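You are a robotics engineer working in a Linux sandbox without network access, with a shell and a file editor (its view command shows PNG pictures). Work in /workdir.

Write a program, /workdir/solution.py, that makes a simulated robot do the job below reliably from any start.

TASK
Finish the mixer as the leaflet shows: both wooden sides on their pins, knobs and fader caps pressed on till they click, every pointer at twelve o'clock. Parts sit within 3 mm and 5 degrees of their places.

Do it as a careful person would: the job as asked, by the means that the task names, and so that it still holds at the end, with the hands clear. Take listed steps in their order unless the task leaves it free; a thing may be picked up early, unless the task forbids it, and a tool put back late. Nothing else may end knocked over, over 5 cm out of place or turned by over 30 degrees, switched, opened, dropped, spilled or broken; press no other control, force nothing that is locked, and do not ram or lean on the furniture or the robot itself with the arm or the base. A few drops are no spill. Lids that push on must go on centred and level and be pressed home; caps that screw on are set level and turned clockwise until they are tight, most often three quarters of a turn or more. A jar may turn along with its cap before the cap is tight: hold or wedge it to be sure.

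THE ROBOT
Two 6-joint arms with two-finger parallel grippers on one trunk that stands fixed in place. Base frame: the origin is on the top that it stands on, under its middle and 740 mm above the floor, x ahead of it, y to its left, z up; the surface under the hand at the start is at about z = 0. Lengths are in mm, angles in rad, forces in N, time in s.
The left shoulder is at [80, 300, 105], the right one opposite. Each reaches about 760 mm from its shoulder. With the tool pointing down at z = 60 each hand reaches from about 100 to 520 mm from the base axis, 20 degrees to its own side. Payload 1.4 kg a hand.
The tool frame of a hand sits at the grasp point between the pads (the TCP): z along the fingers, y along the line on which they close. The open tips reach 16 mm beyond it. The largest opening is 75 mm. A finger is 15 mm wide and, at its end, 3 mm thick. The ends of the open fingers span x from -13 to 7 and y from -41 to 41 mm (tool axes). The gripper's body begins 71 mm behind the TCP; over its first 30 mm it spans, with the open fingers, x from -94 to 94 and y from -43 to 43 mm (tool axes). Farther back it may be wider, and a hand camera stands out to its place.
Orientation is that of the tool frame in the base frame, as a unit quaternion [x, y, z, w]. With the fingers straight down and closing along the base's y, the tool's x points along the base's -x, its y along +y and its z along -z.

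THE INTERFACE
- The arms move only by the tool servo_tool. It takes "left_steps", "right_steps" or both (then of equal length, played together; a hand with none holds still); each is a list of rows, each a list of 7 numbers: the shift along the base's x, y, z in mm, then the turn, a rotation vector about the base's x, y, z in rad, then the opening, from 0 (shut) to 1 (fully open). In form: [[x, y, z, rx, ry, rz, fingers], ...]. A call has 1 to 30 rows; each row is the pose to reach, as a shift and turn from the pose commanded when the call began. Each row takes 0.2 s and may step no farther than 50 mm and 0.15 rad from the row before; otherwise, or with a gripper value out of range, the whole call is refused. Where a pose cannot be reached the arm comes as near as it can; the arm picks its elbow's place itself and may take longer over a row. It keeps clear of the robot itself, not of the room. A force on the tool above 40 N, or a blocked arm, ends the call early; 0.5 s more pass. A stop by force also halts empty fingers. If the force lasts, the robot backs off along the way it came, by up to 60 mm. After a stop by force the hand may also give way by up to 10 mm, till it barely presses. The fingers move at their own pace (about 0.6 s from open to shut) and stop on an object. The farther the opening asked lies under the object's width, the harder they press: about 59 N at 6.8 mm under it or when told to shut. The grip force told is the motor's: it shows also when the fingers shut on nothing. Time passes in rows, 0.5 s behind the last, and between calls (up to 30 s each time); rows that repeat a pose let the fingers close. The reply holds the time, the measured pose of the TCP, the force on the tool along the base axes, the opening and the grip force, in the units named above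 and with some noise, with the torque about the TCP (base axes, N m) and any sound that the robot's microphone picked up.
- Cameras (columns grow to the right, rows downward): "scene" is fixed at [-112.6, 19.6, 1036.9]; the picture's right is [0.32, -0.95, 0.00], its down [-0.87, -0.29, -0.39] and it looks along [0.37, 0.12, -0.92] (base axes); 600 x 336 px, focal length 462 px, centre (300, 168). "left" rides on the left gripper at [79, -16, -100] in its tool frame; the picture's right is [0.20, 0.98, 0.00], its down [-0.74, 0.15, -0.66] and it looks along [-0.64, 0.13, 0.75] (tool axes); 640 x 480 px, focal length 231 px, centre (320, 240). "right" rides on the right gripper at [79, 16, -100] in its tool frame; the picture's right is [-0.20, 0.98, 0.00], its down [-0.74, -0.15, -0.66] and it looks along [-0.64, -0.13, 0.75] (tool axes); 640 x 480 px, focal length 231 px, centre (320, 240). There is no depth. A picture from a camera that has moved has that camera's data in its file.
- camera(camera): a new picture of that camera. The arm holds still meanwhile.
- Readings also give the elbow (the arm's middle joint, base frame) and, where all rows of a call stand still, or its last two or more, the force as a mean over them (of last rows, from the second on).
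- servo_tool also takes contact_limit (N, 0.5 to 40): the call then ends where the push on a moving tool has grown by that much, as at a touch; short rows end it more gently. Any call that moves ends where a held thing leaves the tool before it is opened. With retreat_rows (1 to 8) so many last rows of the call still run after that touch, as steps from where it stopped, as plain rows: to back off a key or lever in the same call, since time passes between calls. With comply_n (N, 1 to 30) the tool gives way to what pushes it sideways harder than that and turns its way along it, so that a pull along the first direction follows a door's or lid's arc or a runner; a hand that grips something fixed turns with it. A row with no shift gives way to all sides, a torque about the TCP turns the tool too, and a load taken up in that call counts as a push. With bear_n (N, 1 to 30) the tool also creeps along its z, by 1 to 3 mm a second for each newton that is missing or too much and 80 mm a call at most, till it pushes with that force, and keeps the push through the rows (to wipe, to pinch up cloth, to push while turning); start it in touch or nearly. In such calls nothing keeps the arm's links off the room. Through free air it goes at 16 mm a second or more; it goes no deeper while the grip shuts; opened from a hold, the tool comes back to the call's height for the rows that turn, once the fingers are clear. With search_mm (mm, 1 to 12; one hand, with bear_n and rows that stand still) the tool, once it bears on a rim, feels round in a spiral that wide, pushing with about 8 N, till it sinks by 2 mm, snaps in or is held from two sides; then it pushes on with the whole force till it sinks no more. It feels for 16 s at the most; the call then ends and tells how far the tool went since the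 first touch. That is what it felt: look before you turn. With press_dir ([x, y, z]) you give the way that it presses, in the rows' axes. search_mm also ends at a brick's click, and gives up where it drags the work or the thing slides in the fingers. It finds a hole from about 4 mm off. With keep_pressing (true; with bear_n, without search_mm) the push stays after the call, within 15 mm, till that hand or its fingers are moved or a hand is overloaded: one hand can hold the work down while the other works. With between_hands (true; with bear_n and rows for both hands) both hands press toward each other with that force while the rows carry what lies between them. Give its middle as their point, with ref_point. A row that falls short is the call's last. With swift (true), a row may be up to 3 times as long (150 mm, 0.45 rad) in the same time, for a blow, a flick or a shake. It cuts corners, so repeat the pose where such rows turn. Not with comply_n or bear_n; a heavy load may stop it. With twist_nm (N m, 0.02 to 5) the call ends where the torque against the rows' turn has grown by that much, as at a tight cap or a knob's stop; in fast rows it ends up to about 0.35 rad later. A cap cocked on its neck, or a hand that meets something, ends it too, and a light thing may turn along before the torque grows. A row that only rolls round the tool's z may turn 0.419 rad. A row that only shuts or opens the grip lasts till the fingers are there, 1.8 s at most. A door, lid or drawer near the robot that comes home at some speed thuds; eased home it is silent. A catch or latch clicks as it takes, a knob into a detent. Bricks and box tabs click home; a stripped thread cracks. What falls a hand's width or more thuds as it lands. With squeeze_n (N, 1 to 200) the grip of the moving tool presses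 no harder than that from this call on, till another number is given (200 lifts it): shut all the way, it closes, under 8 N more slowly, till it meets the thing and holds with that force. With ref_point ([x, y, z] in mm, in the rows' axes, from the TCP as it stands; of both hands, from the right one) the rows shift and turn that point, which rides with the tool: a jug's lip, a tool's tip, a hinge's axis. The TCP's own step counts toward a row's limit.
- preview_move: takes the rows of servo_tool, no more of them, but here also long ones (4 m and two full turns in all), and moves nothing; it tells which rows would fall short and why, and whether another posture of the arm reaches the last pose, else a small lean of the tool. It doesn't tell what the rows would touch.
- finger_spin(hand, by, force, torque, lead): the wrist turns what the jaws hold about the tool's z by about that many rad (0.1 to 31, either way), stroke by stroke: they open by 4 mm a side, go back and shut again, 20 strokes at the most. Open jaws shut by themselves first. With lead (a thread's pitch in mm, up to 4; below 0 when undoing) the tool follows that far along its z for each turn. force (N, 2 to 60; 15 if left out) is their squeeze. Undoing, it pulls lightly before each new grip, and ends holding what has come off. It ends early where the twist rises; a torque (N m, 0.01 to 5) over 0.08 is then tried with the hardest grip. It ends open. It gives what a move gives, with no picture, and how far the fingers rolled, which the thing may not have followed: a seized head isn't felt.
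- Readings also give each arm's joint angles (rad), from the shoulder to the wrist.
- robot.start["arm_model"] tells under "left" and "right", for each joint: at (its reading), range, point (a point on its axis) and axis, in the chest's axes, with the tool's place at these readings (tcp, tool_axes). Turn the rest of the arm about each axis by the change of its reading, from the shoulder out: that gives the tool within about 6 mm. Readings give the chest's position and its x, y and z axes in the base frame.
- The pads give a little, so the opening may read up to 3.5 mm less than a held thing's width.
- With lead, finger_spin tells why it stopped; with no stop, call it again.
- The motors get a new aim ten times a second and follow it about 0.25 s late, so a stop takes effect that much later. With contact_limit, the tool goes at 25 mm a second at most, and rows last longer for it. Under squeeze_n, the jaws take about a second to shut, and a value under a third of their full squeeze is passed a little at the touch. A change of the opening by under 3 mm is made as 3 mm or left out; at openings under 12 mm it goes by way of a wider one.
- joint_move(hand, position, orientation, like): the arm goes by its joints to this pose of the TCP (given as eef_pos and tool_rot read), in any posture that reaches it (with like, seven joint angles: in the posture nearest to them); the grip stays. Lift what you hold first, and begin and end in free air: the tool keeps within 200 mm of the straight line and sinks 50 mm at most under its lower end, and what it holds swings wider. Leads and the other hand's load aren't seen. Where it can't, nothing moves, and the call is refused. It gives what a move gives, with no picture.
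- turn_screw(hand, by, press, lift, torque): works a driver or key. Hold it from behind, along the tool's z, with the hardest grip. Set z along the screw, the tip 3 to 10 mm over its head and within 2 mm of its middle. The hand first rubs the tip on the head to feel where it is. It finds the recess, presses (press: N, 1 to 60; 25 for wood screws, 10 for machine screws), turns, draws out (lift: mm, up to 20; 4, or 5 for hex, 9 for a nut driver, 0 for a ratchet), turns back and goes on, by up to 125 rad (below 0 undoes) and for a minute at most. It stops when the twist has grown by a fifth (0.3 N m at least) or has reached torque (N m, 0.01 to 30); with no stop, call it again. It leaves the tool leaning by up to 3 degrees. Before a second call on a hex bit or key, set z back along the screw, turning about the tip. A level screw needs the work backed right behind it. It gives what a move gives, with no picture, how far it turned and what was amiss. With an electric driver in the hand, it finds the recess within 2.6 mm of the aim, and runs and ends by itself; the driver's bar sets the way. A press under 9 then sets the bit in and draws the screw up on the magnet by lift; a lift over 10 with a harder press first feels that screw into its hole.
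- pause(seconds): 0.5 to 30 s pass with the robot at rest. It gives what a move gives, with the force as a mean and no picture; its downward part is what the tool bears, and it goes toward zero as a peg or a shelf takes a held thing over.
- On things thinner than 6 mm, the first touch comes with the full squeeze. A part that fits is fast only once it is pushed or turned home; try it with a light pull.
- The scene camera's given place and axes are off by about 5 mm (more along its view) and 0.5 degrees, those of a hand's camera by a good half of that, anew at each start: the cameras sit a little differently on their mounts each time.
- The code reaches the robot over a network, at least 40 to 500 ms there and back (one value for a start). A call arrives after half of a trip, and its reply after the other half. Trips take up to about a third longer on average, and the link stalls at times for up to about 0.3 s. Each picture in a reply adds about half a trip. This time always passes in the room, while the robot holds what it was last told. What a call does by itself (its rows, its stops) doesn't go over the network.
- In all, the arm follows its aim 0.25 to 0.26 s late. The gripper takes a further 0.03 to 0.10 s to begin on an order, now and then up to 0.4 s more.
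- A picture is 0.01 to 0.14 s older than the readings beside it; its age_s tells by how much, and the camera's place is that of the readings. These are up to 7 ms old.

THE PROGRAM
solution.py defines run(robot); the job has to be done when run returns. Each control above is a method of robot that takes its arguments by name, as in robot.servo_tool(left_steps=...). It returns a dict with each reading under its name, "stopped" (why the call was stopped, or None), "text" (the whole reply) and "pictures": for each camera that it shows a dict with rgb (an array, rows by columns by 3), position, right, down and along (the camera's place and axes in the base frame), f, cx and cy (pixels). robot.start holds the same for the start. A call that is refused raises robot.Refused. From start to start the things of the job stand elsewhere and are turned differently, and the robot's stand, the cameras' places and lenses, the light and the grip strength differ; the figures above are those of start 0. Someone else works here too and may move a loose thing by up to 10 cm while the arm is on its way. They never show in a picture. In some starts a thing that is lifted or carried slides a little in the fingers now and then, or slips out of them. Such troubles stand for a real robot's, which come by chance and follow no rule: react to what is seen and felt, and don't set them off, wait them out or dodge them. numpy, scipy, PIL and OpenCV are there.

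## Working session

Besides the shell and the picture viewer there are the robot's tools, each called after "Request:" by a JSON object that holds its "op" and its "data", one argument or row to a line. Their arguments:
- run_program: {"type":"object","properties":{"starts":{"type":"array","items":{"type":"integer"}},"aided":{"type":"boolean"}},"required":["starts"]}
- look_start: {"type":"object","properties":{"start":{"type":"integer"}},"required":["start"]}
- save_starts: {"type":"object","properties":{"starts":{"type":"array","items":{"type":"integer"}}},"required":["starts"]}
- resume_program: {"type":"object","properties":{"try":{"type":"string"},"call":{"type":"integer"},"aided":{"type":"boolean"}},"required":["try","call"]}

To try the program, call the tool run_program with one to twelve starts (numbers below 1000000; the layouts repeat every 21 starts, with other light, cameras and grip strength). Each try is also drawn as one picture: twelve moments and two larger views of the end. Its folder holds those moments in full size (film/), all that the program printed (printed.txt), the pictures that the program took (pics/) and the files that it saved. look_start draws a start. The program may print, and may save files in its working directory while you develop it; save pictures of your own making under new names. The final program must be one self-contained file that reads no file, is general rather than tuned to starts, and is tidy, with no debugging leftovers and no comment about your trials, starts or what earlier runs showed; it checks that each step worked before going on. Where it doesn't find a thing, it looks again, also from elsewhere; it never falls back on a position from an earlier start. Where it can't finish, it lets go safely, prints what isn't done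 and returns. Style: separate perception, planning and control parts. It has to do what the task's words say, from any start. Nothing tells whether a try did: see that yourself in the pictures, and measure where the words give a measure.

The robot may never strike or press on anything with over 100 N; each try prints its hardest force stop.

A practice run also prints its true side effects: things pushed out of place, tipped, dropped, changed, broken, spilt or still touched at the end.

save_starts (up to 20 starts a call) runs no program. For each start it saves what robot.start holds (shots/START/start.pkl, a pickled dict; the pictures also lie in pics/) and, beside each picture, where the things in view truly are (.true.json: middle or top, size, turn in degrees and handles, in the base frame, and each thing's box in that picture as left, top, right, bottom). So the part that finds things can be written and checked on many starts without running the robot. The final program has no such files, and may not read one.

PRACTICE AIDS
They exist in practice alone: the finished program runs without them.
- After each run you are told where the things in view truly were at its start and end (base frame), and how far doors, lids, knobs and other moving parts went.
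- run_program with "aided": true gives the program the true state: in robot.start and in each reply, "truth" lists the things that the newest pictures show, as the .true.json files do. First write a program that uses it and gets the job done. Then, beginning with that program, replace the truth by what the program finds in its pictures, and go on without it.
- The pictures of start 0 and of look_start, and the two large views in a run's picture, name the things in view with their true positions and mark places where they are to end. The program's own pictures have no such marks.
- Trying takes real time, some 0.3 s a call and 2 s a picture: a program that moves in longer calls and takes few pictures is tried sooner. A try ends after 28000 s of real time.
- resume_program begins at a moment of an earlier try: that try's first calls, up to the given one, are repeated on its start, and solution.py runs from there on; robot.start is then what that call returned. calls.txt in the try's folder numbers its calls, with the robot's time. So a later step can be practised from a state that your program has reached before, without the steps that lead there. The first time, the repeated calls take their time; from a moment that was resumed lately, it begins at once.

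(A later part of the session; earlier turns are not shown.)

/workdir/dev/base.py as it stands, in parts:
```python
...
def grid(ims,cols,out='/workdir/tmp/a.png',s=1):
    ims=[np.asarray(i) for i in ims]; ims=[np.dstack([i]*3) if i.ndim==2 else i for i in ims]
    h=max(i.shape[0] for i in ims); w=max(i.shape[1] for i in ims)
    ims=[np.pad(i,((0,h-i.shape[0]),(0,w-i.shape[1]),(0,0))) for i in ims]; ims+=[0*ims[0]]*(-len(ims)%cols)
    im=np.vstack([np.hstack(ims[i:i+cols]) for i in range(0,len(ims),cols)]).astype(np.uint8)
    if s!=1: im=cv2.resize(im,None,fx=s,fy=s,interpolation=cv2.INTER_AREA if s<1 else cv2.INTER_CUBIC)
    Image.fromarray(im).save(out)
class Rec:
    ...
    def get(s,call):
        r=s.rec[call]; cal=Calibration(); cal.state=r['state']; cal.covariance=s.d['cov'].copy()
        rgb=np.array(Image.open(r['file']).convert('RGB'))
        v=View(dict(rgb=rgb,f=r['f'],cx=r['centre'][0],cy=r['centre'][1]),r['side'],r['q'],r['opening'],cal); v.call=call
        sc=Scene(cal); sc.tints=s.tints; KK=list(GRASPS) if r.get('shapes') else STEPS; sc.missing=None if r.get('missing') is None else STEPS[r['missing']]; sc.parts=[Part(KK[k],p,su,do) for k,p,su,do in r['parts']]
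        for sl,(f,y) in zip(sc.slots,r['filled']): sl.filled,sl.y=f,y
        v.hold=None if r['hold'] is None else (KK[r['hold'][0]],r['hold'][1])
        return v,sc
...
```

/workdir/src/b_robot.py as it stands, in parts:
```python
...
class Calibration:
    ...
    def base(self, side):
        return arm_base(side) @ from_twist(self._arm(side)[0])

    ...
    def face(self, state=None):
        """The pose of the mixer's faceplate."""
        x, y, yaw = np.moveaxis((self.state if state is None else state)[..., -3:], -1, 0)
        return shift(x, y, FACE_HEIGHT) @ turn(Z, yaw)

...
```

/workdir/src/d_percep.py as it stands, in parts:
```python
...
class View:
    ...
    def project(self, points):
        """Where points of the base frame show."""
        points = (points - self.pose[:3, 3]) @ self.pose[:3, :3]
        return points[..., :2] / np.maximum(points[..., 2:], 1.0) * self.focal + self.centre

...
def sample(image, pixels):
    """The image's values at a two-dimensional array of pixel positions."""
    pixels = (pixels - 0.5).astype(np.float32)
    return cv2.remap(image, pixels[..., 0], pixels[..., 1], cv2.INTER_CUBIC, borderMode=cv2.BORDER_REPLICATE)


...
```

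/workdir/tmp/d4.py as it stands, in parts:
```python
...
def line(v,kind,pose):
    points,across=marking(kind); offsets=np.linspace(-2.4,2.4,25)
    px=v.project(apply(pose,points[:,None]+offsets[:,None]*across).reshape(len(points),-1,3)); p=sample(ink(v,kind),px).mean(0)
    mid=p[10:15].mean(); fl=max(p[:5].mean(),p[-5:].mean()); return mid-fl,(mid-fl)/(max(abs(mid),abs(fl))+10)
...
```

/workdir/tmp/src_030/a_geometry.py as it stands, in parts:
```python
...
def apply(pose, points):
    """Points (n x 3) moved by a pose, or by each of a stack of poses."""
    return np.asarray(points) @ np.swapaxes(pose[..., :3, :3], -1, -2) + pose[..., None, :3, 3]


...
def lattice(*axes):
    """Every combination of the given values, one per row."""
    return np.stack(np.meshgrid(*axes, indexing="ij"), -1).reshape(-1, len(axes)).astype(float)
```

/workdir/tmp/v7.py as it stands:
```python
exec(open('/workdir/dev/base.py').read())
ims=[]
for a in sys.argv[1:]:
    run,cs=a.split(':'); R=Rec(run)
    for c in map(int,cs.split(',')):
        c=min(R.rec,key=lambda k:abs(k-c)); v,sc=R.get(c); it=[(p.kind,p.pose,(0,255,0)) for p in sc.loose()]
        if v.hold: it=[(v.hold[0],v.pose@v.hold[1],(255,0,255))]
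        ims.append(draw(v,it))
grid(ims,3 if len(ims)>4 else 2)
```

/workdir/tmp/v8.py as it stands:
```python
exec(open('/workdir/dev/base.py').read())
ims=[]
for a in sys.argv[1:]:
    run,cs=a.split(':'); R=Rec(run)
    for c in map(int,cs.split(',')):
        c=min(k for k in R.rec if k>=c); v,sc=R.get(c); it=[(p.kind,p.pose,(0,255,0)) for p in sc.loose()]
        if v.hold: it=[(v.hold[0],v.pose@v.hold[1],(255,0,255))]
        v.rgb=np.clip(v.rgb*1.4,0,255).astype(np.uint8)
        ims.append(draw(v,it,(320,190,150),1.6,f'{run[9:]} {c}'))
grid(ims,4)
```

```bash
cd /workdir; python3 tmp/v7.py 031_start44:484,488,538,549,567,595; cut -c1-220 runs/031_start50/log.txt | grep -v "recognise\|  down\|  face\|  hold\|lined up\|eased\|  press\|engage\|heard snap\|  close\|  hover" | sed -n 1,260p
```

```text
072 mixer [338.8 -15.2] -90.81516260683671
088 calibrated 1 [130, 64, 119, 123, 81, 66, 86]
105 calibrated -1 [131, 122, 47, 54, 114, 86, 93]
105 sides [1, -1] parts [2, 4, 4, 1, 4, 1] 49
105 levers [np.float64(-29.8), np.float64(-55.0), np.float64(-40.0), np.float64(-62.0), np.float64(-36.0)]
105 red knob R at [ 399. -344.] pitch 0 open 35 cost 0.0 slot 38  262.4
109   -> R at [ 399. -341.] pitch 0 open 35 cost 0.0 slot 38 
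113   grip 16.0
117 !! red knob: EXP dropped at 0.0
117   lost it [ 462. -337.  117.]
119 red knob R at [131.  47.] pitch 0 open 35 cost 0.0 slot 38  310.2
122   identify [np.float64(1.0), np.float64(0.62), np.float64(0.98)]
123   -> R at [131.  47.] pitch 0 open 35 cost 0.0 slot 38 
127   grip 16.0
138   check 0.96 [ 0.   0.  -0.8 -0.4 -0.1  0. ]
139 red knob R at [ 528. -352.] pitch 0 open 35 cost 0.0 slot -2  363.6
142   identify [np.float64(0.43), np.float64(1.0), np.float64(0.51)]
143   -> R at [ 528. -353.] pitch 34 open 35 cost 5.5 slot -2 RELAY FALLEN0 TIP
148   grip 15.1
152   put down [200. -40.] 0.7
154 red knob L at [200. -40.] pitch 0 open 36 cost 14.1 slot -82 RELAY FALLEN0 412.6
159   identify [np.float64(0.94), np.float64(0.85), np.float64(0.9)]
159 red knob R at [200. -36.] pitch 0 open 35 cost 0.5 slot -2  429.6
164   identify [np.float64(1.0), np.float64(0.68), np.float64(0.96)]
165   -> R at [201. -37.] pitch 0 open 35 cost 0.0 slot -2 
169   grip 16.0
173 !! red knob: EXP dropped at 0.3
173   lost it [312.  38. 142.]
175 red knob L at [376. 211.] pitch 0 open 35 cost 1.0 slot -82  487.4
180   identify [np.float64(0.98), np.float64(0.65), np.float64(0.92)]
181   -> L at [375. 211.] pitch 12 open 35 cost 1.7 slot -82 
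185   grip 16.0
197   check 0.85 [ 0.   0.   1.2  0.6 -0.2  0. ]
198 red knob R at [ 388. -513.] pitch 0 open 35 cost 3.5 slot -2  550.3
202 !! red knob: it is not where it was seen
202 red knob R at [ 66. -52.] pitch -24 open 35 cost 8.3 slot -42  563.1
205   identify [np.float64(1.0), np.float64(0.59), np.float64(1.0)]
206   -> R at [ 66. -52.] pitch -24 open 35 cost 8.4 slot -42 
210   grip 15.3
221   check 0.82 [ 0.   0.  -0.2  0.  -0.3  0. ]
222 red knob R at [321. -92.] pitch 12 open 35 cost 1.7 slot -2  ONMIXER 617.7
225   identify [0, np.float64(0.94), np.float64(0.76)]
226   -> R at [321. -93.] pitch 0 open 35 cost 14.2 slot -2 RELAY FALLEN0 ONMIXER
230   grip 15.5
234   put down [ 160. -160.] -0.6
236 red knob R at [ 160. -160.] pitch -24 open 35 cost 3.4 slot -2 RELAY FALLEN0 TIP 658.4
239   identify [np.float64(0.6), np.float64(1.0), np.float64(0.56)]
240   -> R at [ 159. -159.] pitch -24 open 35 cost 3.4 slot -2 RELAY FALLEN0 TIP
245   grip 15.1
249   put down [200. -40.] 0.4
251 red knob R at [200. -40.] pitch -12 open 36 cost 14.3 slot -2 RELAY FALLEN0 705.2
254   identify [np.float64(0.14), np.float64(0.62), np.float64(0.98)]
255   -> R at [194. -41.] pitch 0 open 35 cost 14.1 slot -2 RELAY FALLEN1
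259   grip 15.3
263   put down [140. -60.] 0.1
265 red knob R at [140. -60.] pitch -24 open 35 cost 3.4 slot -2 RELAY FALLEN1 TIP 745.7
268   identify [0, np.float64(0.54), np.float64(0.98)]
269   -> R at [141. -61.] pitch -24 open 35 cost 3.4 slot -2 RELAY FALLEN1 TIP
273   grip 15.1
277   put down [200. -40.] 1.4
279 red knob R at [200. -40.] pitch -12 open 35 cost 14.3 slot -2 RELAY FALLEN1 787.6
282   identify [np.float64(0.46), np.float64(1.0), np.float64(0.5)]
283   -> R at [189. -42.] pitch 0 open 36 cost 14.1 slot -2 RELAY FALLEN0
287   grip 17.5
291   put down [140. -60.] -0.0
293 red knob R at [140. -60.] pitch -24 open 35 cost 3.4 slot -2 RELAY FALLEN0 TIP 828.3
296   identify [0, np.float64(1.0), np.float64(0.6)]
297   -> R at [141. -61.] pitch -24 open 35 cost 3.4 slot -2 RELAY FALLEN0 TIP
301   grip 15.5
305   put down [200. -40.] 1.3
307 red knob R at [200. -40.] pitch -12 open 36 cost 14.3 slot -2 RELAY FALLEN0 869.1
310   identify [np.float64(1.0), np.float64(0.57), np.float64(0.95)]
311   -> R at [196. -40.] pitch 12 open 35 cost 2.8 slot -2 
315   grip 15.1
330   check 0.88 [ 0.   0.  -1.9 -0.7 -0.4  0. ]
331 levers [np.float64(-29.8), np.float64(-55.0), np.float64(-40.0), np.float64(-62.0), np.float64(-36.0)]
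331 yellow knob R at [ 252. -223.] pitch 0 open 41 cost 2.7 slot 80  928.2
335   -> R at [ 252. -222.] pitch -24 open 41 cost 3.0 slot 80 
337 !! yellow knob: it is not where it was seen
338 yellow knob R at [ 188. -238.] pitch 0 open 41 cost 0.5 slot 80  948.5
342   -> R at [ 188. -237.] pitch 0 open 41 cost 0.3 slot 80 
346   grip 22.0
349   heard thud stopped None
350 !! yellow knob: EXP dropped at 0.3
350   lost it [ 212. -185.  134.]
352 looking around for yellow knob
352   view -1 [0.52, -0.22, 1.85, 1.38, 0.0, -0.87]
355 yellow knob R at [ 107. -249.] pitch -12 open 41 cost 12.1 slot 80  988.7
357   identify [np.float64(0.77), np.float64(0.53), np.float64(0.97)]
358   refused R at [ 106. -248.] pitch -24 open 41 cost 23.8 slot 80 RELAY FALLEN1
359   refused R at [ 106. -248.] pitch -36 open 41 cost 34.4 slot 80 RELAY FALLEN1
360   -> R at [ 106. -248.] pitch -36 open 41 cost 37.7 slot 80 RELAY FALLEN1
364   grip 21.6
368   put down [ 160. -180.] 0.0
370 yellow knob R at [ 160. -180.] pitch -24 open 41 cost 3.5 slot 80 RELAY FALLEN1 TIP 1034.7
373   identify [np.float64(0.71), np.float64(0.46), np.float64(0.93)]
374   -> R at [ 156. -180.] pitch -24 open 41 cost 4.3 slot 80 RELAY FALLEN1 TIP
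376   text [0.16, -0.72, 2.65, 1.11, 0.39, -1.64] 40.7 right hand out of reach, approached as far as the arm can: row 9 (row 9: the arm would meet the robot's body; short by 18.0 mm and 0.0 rad) | right joints allow a tu
376 !! yellow knob: the arm fell short
377   text [0.16, -0.72, 2.65, 1.11, 0.39, -1.64] 40.7 right hand out of reach, approached as far as the arm can: row 1 (row 1: the arm would meet the robot's body; short by 24.0 mm and 0.0 rad) | right joints allow a tu
377 !! While backing off: the arm fell short
378   text [0.17, -0.73, 2.65, 1.11, 0.39, -1.65] 40.7 right hand out of reach, approached as far as the arm can: row 1 (row 1: the arm would meet the robot's body; short by 26.0 mm and 0.0 rad) | right joints allow a tu
378 !! While backing off: the arm fell short
379   text [0.17, -0.73, 2.65, 1.11, 0.39, -1.65] 40.7 right hand out of reach, approached as far as the arm can: row 1 (row 1: the arm would meet the robot's body; short by 25.0 mm and 0.0 rad) | right joints allow a tu
379 !! While backing off: the arm fell short
380   text [0.17, -0.73, 2.65, 1.11, 0.39, -1.65] 40.7 right hand out of reach, approached as far as the arm can: row 1 (row 1: the arm would meet the robot's body; short by 24.0 mm and 0.0 rad) | right joints allow a tu
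380 !! While backing off: the arm fell short
380 yellow knob R at [ 156. -180.] pitch 34 open 41 cost 7.6 slot 80 RELAY FALLEN1 TIP 1065.3
384   identify [np.float64(0.94), np.float64(0.94), np.float64(1.0)]
385   -> R at [ 158. -178.] pitch 0 open 41 cost 2.0 slot 80 
388 !! yellow knob: it has moved
389 yellow knob R at [ 158. -181.] pitch 0 open 41 cost 2.0 slot 80  1100.7
392   identify [np.float64(0.57), np.float64(0.65), np.float64(0.87)]
393   -> R at [ 158. -179.] pitch -24 open 41 cost 5.4 slot 80 RELAY FALLEN1 TIP
397   grip 21.4
398   heard thud stopped stopped in row 3 (right hand): the held thing left the tool; the commanded pose is now the measured one
398   text [1.35, -0.05, 2.02, 1.45, -0.25, 0.69] 0.0 right joints allow a turn about the tool's z of: [2.967, -1.222] | heard: thud | stopped in row 3 (right hand): the held thing left the tool; the commanded pose is no
398 !! yellow knob: stopped in row 3 (right hand): the held thing left the tool; the commanded pose is now the measured one
398   lost it [ 158. -176.  117.]
400 looking around for yellow knob
400   view -1 [0.79, -0.22, 1.85, 1.38, -0.0, -0.0]
403 yellow knob R at [ 97. -32.] pitch -12 open 41 cost 0.5 slot 80  1144.1
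405   identify [np.float64(1.0), np.float64(0.67), np.float64(0.98)]
406   -> R at [ 95. -32.] pitch -12 open 41 cost 0.5 slot 80 
410   grip 22.0
421   check 1.0 [ 0.   0.  -0.5  0.2 -0.1  0. ]
422 levers [np.float64(-29.8), np.float64(-55.0), np.float64(-40.0), np.float64(-62.0), np.float64(-36.0)]
422 white cap R at [ 444. -327.] pitch 0 open 32 cost 0.0 slot 38  1196.6
426   -> R at [ 445. -326.] pitch 0 open 32 cost 0.0 slot 38 
430   grip 13.1
434 !! white cap: EXP dropped at 0.9
434   lost it [384. -86. 120.]
436 white cap R at [ 355. -331.] pitch 0 open 32 cost 0.0 slot -2  1227.1
439   identify [np.float64(0.9), np.float64(0.92), np.float64(0.83)]
440   -> R at [ 355. -330.] pitch 0 open 32 cost 0.0 slot -2 
444   grip 13.1
448   heard None stopped stopped in row 5 (right hand): the held thing left the tool; the commanded pose is now the measured one
448   text [0.8, 0.46, 1.39, 1.24, -0.01, -0.79] 0.0 right joints allow a turn about the tool's z of: [1.222, -2.967] | stopped in row 5 (right hand): the held thing left the tool; the commanded pose is now the measured 
448 !! white cap: stopped in row 5 (right hand): the held thing left the tool; the commanded pose is now the measured one
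448   lost it [294. -26.  87.]
451 white cap R at [309. -39.] pitch 0 open 42 cost 1.2 slot -42  ONMIXER 1268.3
453   identify [0, np.float64(0.9), np.float64(0.67)]
454   -> R at [309. -39.] pitch 0 open 42 cost 17.7 slot -42 RELAY FALLEN0 ONMIXER
458   grip 23.2
462   put down [180. -80.] -0.3
464 white cap R at [180. -80.] pitch -24 open 42 cost 5.4 slot -82 RELAY FALLEN0 TIP 1315.1
466   identify [0, np.float64(1.0), np.float64(0.81)]
467   -> R at [181. -81.] pitch -24 open 42 cost 5.4 slot -82 RELAY FALLEN0 TIP
471   grip 23.2
475   put down [200. -40.] -0.1
477 white cap R at [200. -40.] pitch -12 open 32 cost 16.2 slot -82 RELAY FALLEN0 1357.1
480   identify [np.float64(0.84), np.float64(1.0), np.float64(0.96)]
481   -> R at [197. -41.] pitch -12 open 32 cost 16.2 slot -82 RELAY FALLEN0
485   grip 13.3
489   put down [180. -60.] 0.1
491 white cap R at [180. -60.] pitch -24 open 42 cost 5.4 slot -82 RELAY FALLEN0 TIP 1401.5
494   identify [np.float64(1.0), np.float64(1.0), np.float64(0.9)]
494 white cap R at [242. -24.] pitch 0 open 32 cost 0.0 slot 38  ONMIXER 1410.0
496   identify [np.float64(0.71), np.float64(0.94), np.float64(0.73)]
497   -> R at [247. -25.] pitch 0 open 32 cost 15.9 slot 38 RELAY FALLEN0 ONMIXER
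501   grip 0.0
502 !! white cap: it was not gripped
503 white cap L at [ 98. 157.] pitch 0 open 32 cost 0.7 slot -42  1450.7
507   identify [np.float64(1.0), np.float64(0.98), np.float64(0.82)]
508   -> L at [ 97. 155.] pitch 0 open 32 cost 0.1 slot -42 
512   grip 13.3
524   check 0.94 [ 0.   0.   0.6 -0.3  0.3  0. ]
525 white cap R at [254.  56.] pitch 0 open 32 cost 0.6 slot 38  ONMIXER 1514.9
529   identify [np.float64(0.67), np.float64(0.74), np.float64(0.71)]
529 white cap L at [255.  58.] pitch 0 open 32 cost 16.0 slot -82 RELAY FALLEN0 ONMIXER 1529.2
533   identify [np.float64(0.71), np.float64(0.83), np.float64(0.77)]
534   -> L at [257.  56.] pitch 12 open 32 cost 17.8 slot -82 RELAY FALLEN0 ONMIXER
539   grip 0.0
540 !! white cap: it was not gripped
541 white cap R at [258.  55.] pitch 0 open 32 cost 17.6 slot -82 RELAY FALLEN0 ONMIXER 1578.7
545   identify [np.float64(0.54), np.float64(0.78), np.float64(0.73)]
546   -> R at [259.  55.] pitch 12 open 42 cost 18.6 slot -82 RELAY FALLEN0 ONMIXER
551   grip 0.0
552 !! white cap: it was not gripped
553 white cap R at [260.  56.] pitch -12 open 32 cost 20.0 slot -82 RELAY FALLEN0 ONMIXER 1617.0
556   identify [np.float64(0.82), np.float64(0.75), np.float64(0.77)]
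556 white cap L at [267. 184.] pitch 0 open 42 cost 1.9 slot -82  1624.2
560   identify [np.float64(0.95), np.float64(1.0), np.float64(0.78)]
561   -> L at [268. 184.] pitch 0 open 42 cost 1.4 slot -82 
565   grip 23.4
569 !! white cap: EXP dropped at 0.3
569   lost it [335. 133. 126.]
571 white cap L at [256.  55.] pitch 12 open 32 cost 5.1 slot -82  ONMIXER 1677.0
574   identify [np.float64(0.88), np.float64(0.94), np.float64(0.89)]
575   -> L at [256.  65.] pitch 12 open 32 cost 5.1 slot -82  ONMIXER
579   grip 0.0
580 !! white cap: it was not gripped
581 white cap R at [243. -56.] pitch 0 open 25 cost 5.3 slot 38  ONMIXER 1710.8
585   identify [np.float64(0.81), np.float64(1.0), np.float64(0.75)]
585 white cap R at [ 241. -107.] pitch 0 open 32 cost 0.0 slot 38  ONMIXER 1725.3
587   identify [np.float64(0.54), np.float64(0.94), np.float64(0.92)]
588   -> R at [ 240. -108.] pitch 0 open 32 cost 16.1 slot 38 RELAY FALLEN0 ONMIXER
592   grip 0.0
593 !! white cap: it was not gripped
594 white cap L at [ 240. -107.] pitch 12 open 32 cost 16.2 slot -82 RELAY FALLEN0 ONMIXER 1766.2
598   identify [np.float64(0.81), np.float64(0.94), np.float64(0.82)]
599   -> L at [ 240. -105.] pitch 12 open 32 cost 16.2 slot -82 RELAY FALLEN0 ONMIXER
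603   grip 0.0
604 !! white cap: it was not gripped
605 white cap L at [240. -97.] pitch -12 open 42 cost 20.1 slot -82 RELAY FALLEN0 ONMIXER 1805.8
608   identify [np.float64(0.71), np.float64(0.74), np.float64(0.77)]
609   -> L at [248. -98.] pitch 12 open 42 cost 5.1 slot -82  ONMIXER
612 !! white cap: it is not where it was seen
613 white cap R at [255.  68.] pitch 0 open 42 cost 3.5 slot 38  ONMIXER 1835.8
618   identify [np.float64(0.73), np.float64(0.87), np.float64(0.8)]
619   -> R at [259.  71.] pitch 0 open 42 cost 20.4 slot 38 RELAY FALLEN0 ONMIXER
623   grip 0.0
624 !! white cap: it was not gripped
625 white cap L at [256.  70.] pitch -12 open 32 cost 21.0 slot -82 RELAY FALLEN0 ONMIXER 1879.0
629   identify [np.float64(0.67), np.float64(0.87), np.float64(0.8)]
629 white cap R at [253.  72.] pitch 0 open 32 cost 20.2 slot -82 RELAY FALLEN0 ONMIXER 1893.3
633   identify [np.float64(0.82), np.float64(0.65), np.float64(0.7)]
634   -> R at [254.  52.] pitch 12 open 32 cost 10.2 slot -82  ONMIXER
636 !! white cap: it is not where it was seen
637 white cap R at [386. -91.] pitch 0 open 35 cost 5.6 slot -2  ONMIXER 1937.5
639   identify [0, np.float64(0.85), np.float64(0.76)]
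640   -> R at [386. -92.] pitch 0 open 42 cost 23.7 slot -2 RELAY FALLEN0 ONMIXER
644   grip 23.2
647   put down [ 340. -260.] -0.6
649 white cap L at [441.  21.] pitch -12 open 35 cost 13.4 slot -82  ONMIXER 1980.8
653 !! white cap: it is not where it was seen
653 white cap L at [248.  25.] pitch 0 open 25 cost 2.6 slot -2  ONMIXER 1997.3
656   identify [np.float64(0.88), np.float64(0.97), np.float64(0.84)]
656 levers [np.float64(-29.8), np.float64(-55.0), np.float64(-40.0), np.float64(-62.0), np.float64(-35.8)]
656 green cap L at [441. 136.] pitch 12 open 42 cost 3.1 slot 80  2013.5
659   -> L at [438. 136.] pitch 12 open 42 cost 5.7 slot 80 
663   grip 23.4
674   check 1.0 [ 0.   0.  -0.3  0.6 -0.1  0. ]
677 end 2078.4 NoneType: None
```

View /workdir/tmp/a.png

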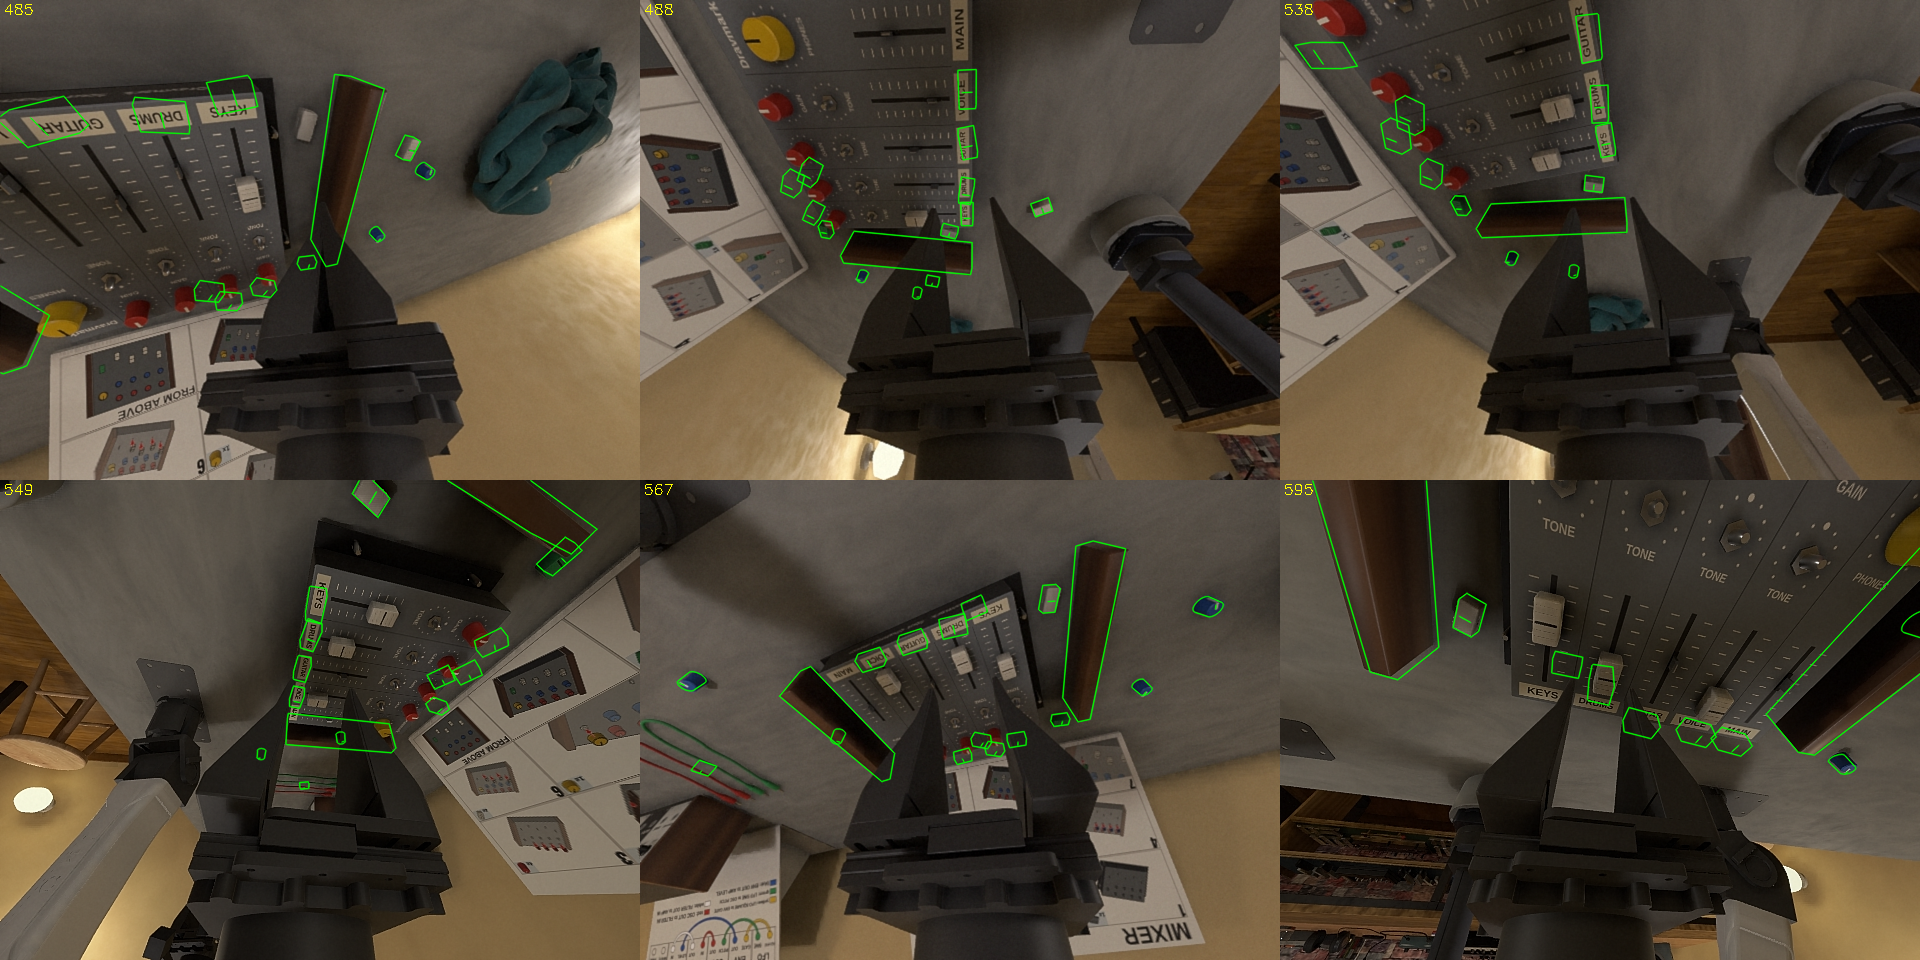

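```bash
cd /workdir; python3 tmp/v8.py 031_start44:376,379,403,432,474,684 031_start50:202,337,384,388,453,639
```

```text
(no output)
```

View /workdir/tmp/a.png

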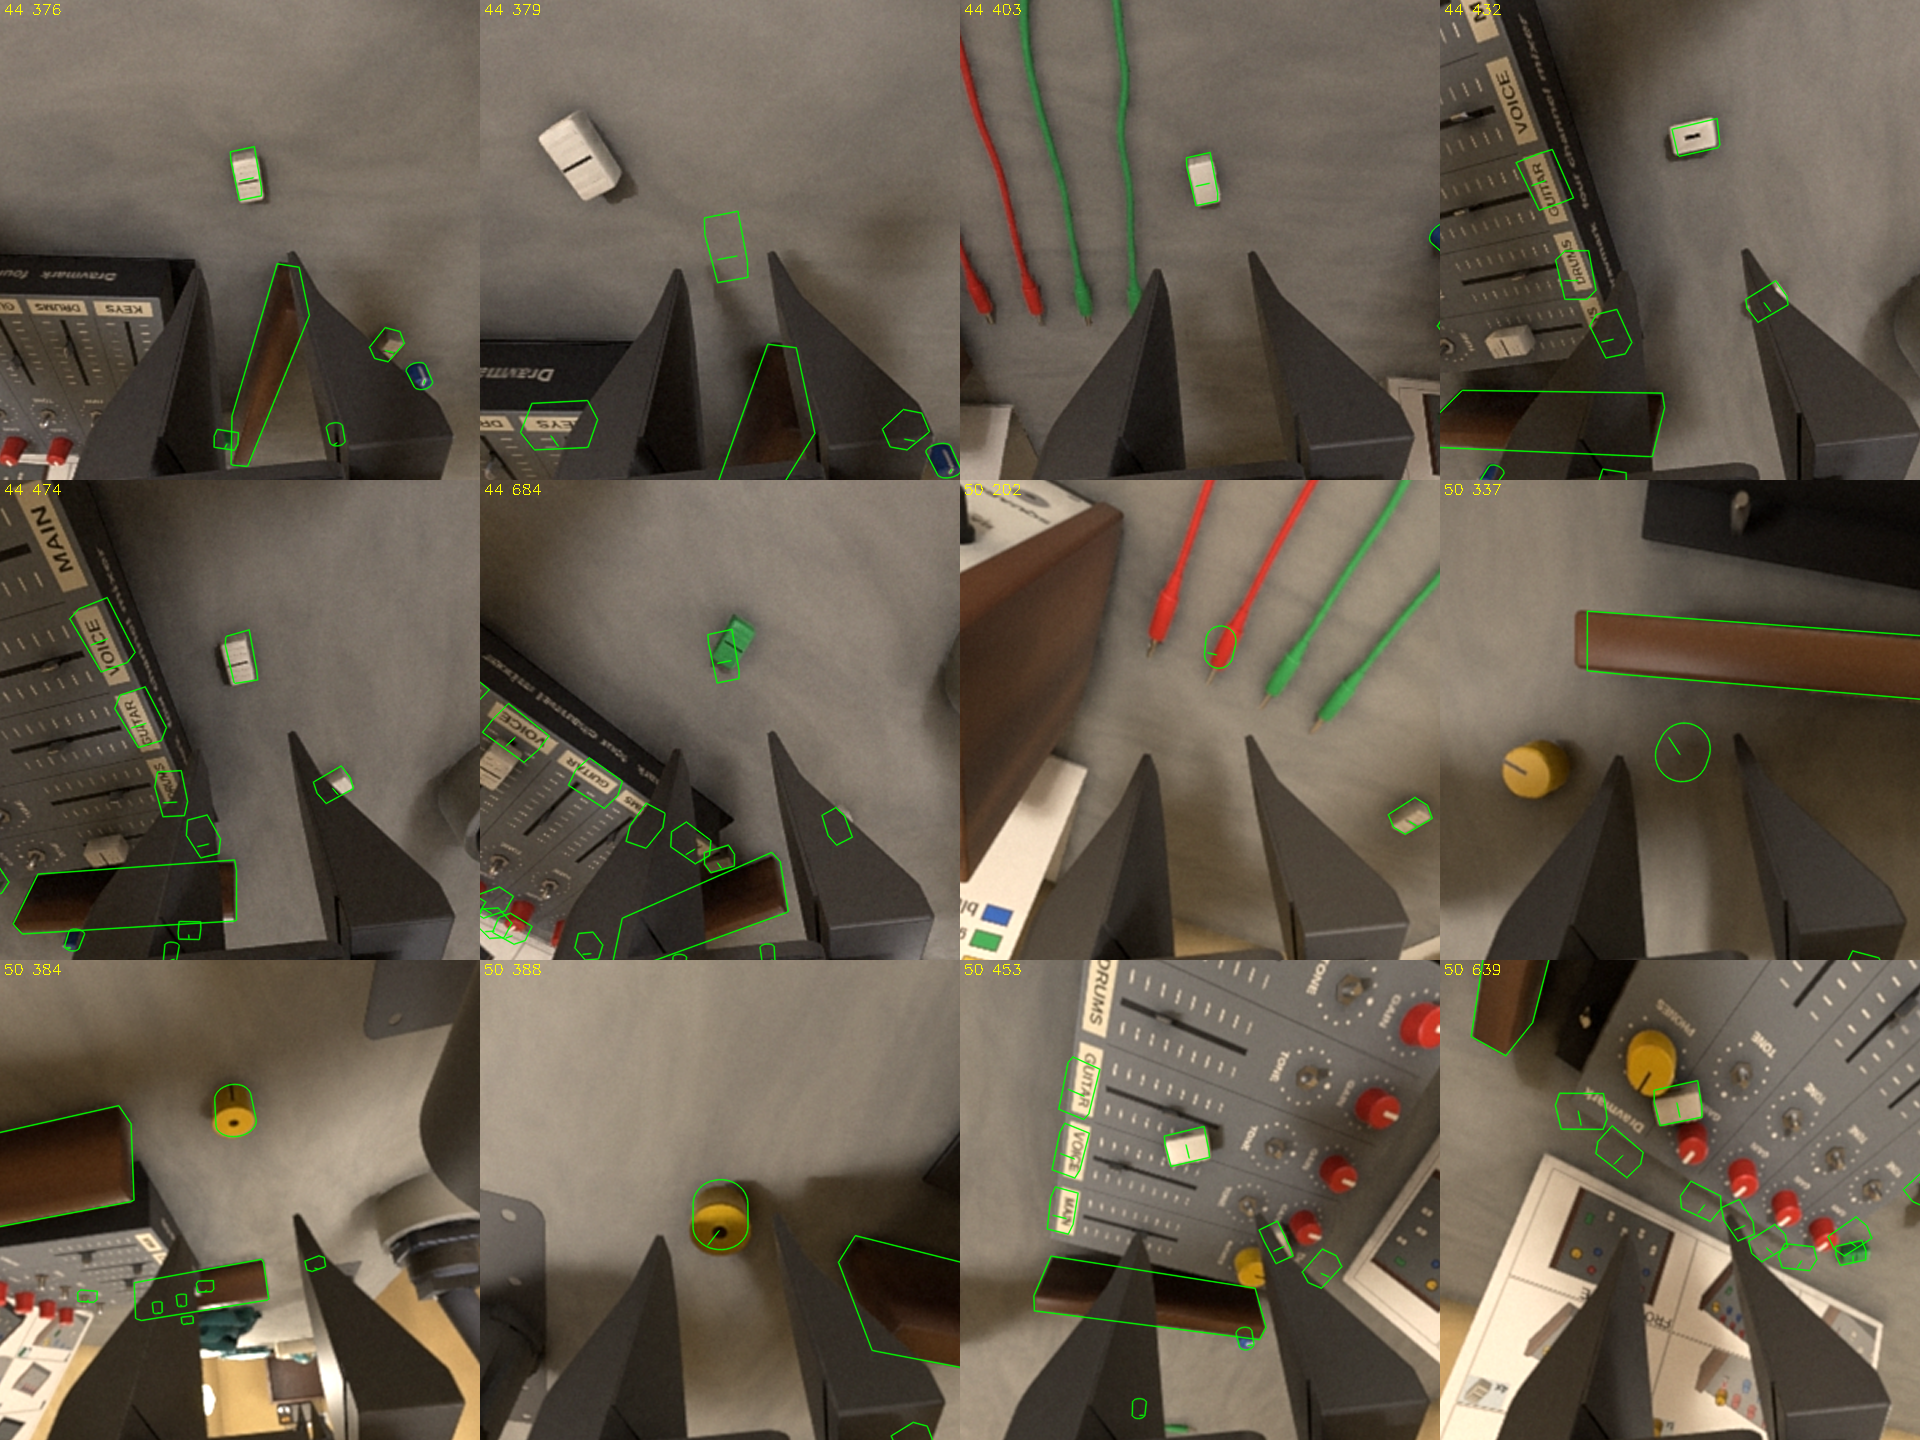

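```bash
cd /workdir; cat > tmp/rect.py <<'E'
exec(open('/workdir/dev/base.py').read())
R=Rec('031_start44'); ims=[]
for c in (87,105):
    v,sc=R.get(c); g=lattice(np.arange(110,-110,-.25),np.arange(-125,125,.25),[0])[:,[1,0,2]]
    px=v.project(apply(sc.calibration.face(),g)).reshape(880,1000,2); im=sample(v.rgb,px).copy()
    for y in (-77,-80,93,-95): cv2.line(im,(0,int((110-y)*4)),(30,int((110-y)*4)),(0,255,0)); cv2.line(im,(400,int((110-y)*4)),(430,int((110-y)*4)),(0,255,0))
    ims.append(im)
grid(ims,2)
E
python3 tmp/rect.py; cat tmp/d1.py | head -40; cat dev/sub.py dev/build.sh
```

```text
# all sightings: (run, call, kind index, expected pose, accepted)
exec(open('/workdir/dev/base.py').read())
import re; out=[]
for f in sorted(glob.glob('runs/*/rec.pkl')):
    run=f.split('/')[1]
    if not ('019'<=run[:3]<='024' or run[:3]>'026'): continue
    R=Rec(run); cur=None
    for l in open(f'runs/{run}/log.txt'):
        if m:=re.match(r'(\d+) (\w+ \w+) [LR] at \[\s*(\S+)\s+(\S+?)\s*\]',l): cur=[[k.name for k in STEPS].index(m[2]),np.array([float(m[3]),float(m[4])])]
        if m:=re.match(r'(\d+)\s+-> [LR] at \[\s*(\S+)\s+(\S+?)\s*\]',l): cur[1]=np.array([float(m[2]),float(m[3])])
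        if cur and (' hover' in l or ' close' in l or 'not where' in l):
            c=int(l.split()[0]); ps=[p for k,p,_,_ in R.rec[c]['parts'] if k==cur[0]] if c in R.rec else []
            if ps: out.append((run,c,cur[0],min(ps,key=lambda p:norm(p[:2,3]-cur[1])),'not where' not in l,l.split()[1]))
pickle.dump(out,open('tmp/sights.pkl','wb')); print(len(out),[(o[0],o[1],o[2]) for o in out if not o[4]])
def sub(f,*pairs):
    f='/workdir/src/'+f; s=open(f).read()
    for a,b in pairs:
        assert s.count(a)==1,(f,a,s.count(a))
        s=s.replace(a,b)
    open(f,'w').write(s)
#!/bin/bash
cd /workdir
if [ "$1" = final ]; then cat src/[a-g]_*.py | grep -v '#DBG' > solution.py; else cat src/[a-g]_*.py dev/log.py > solution.py; fi
python3 -c "
import solution" && wc -l solution.py
```

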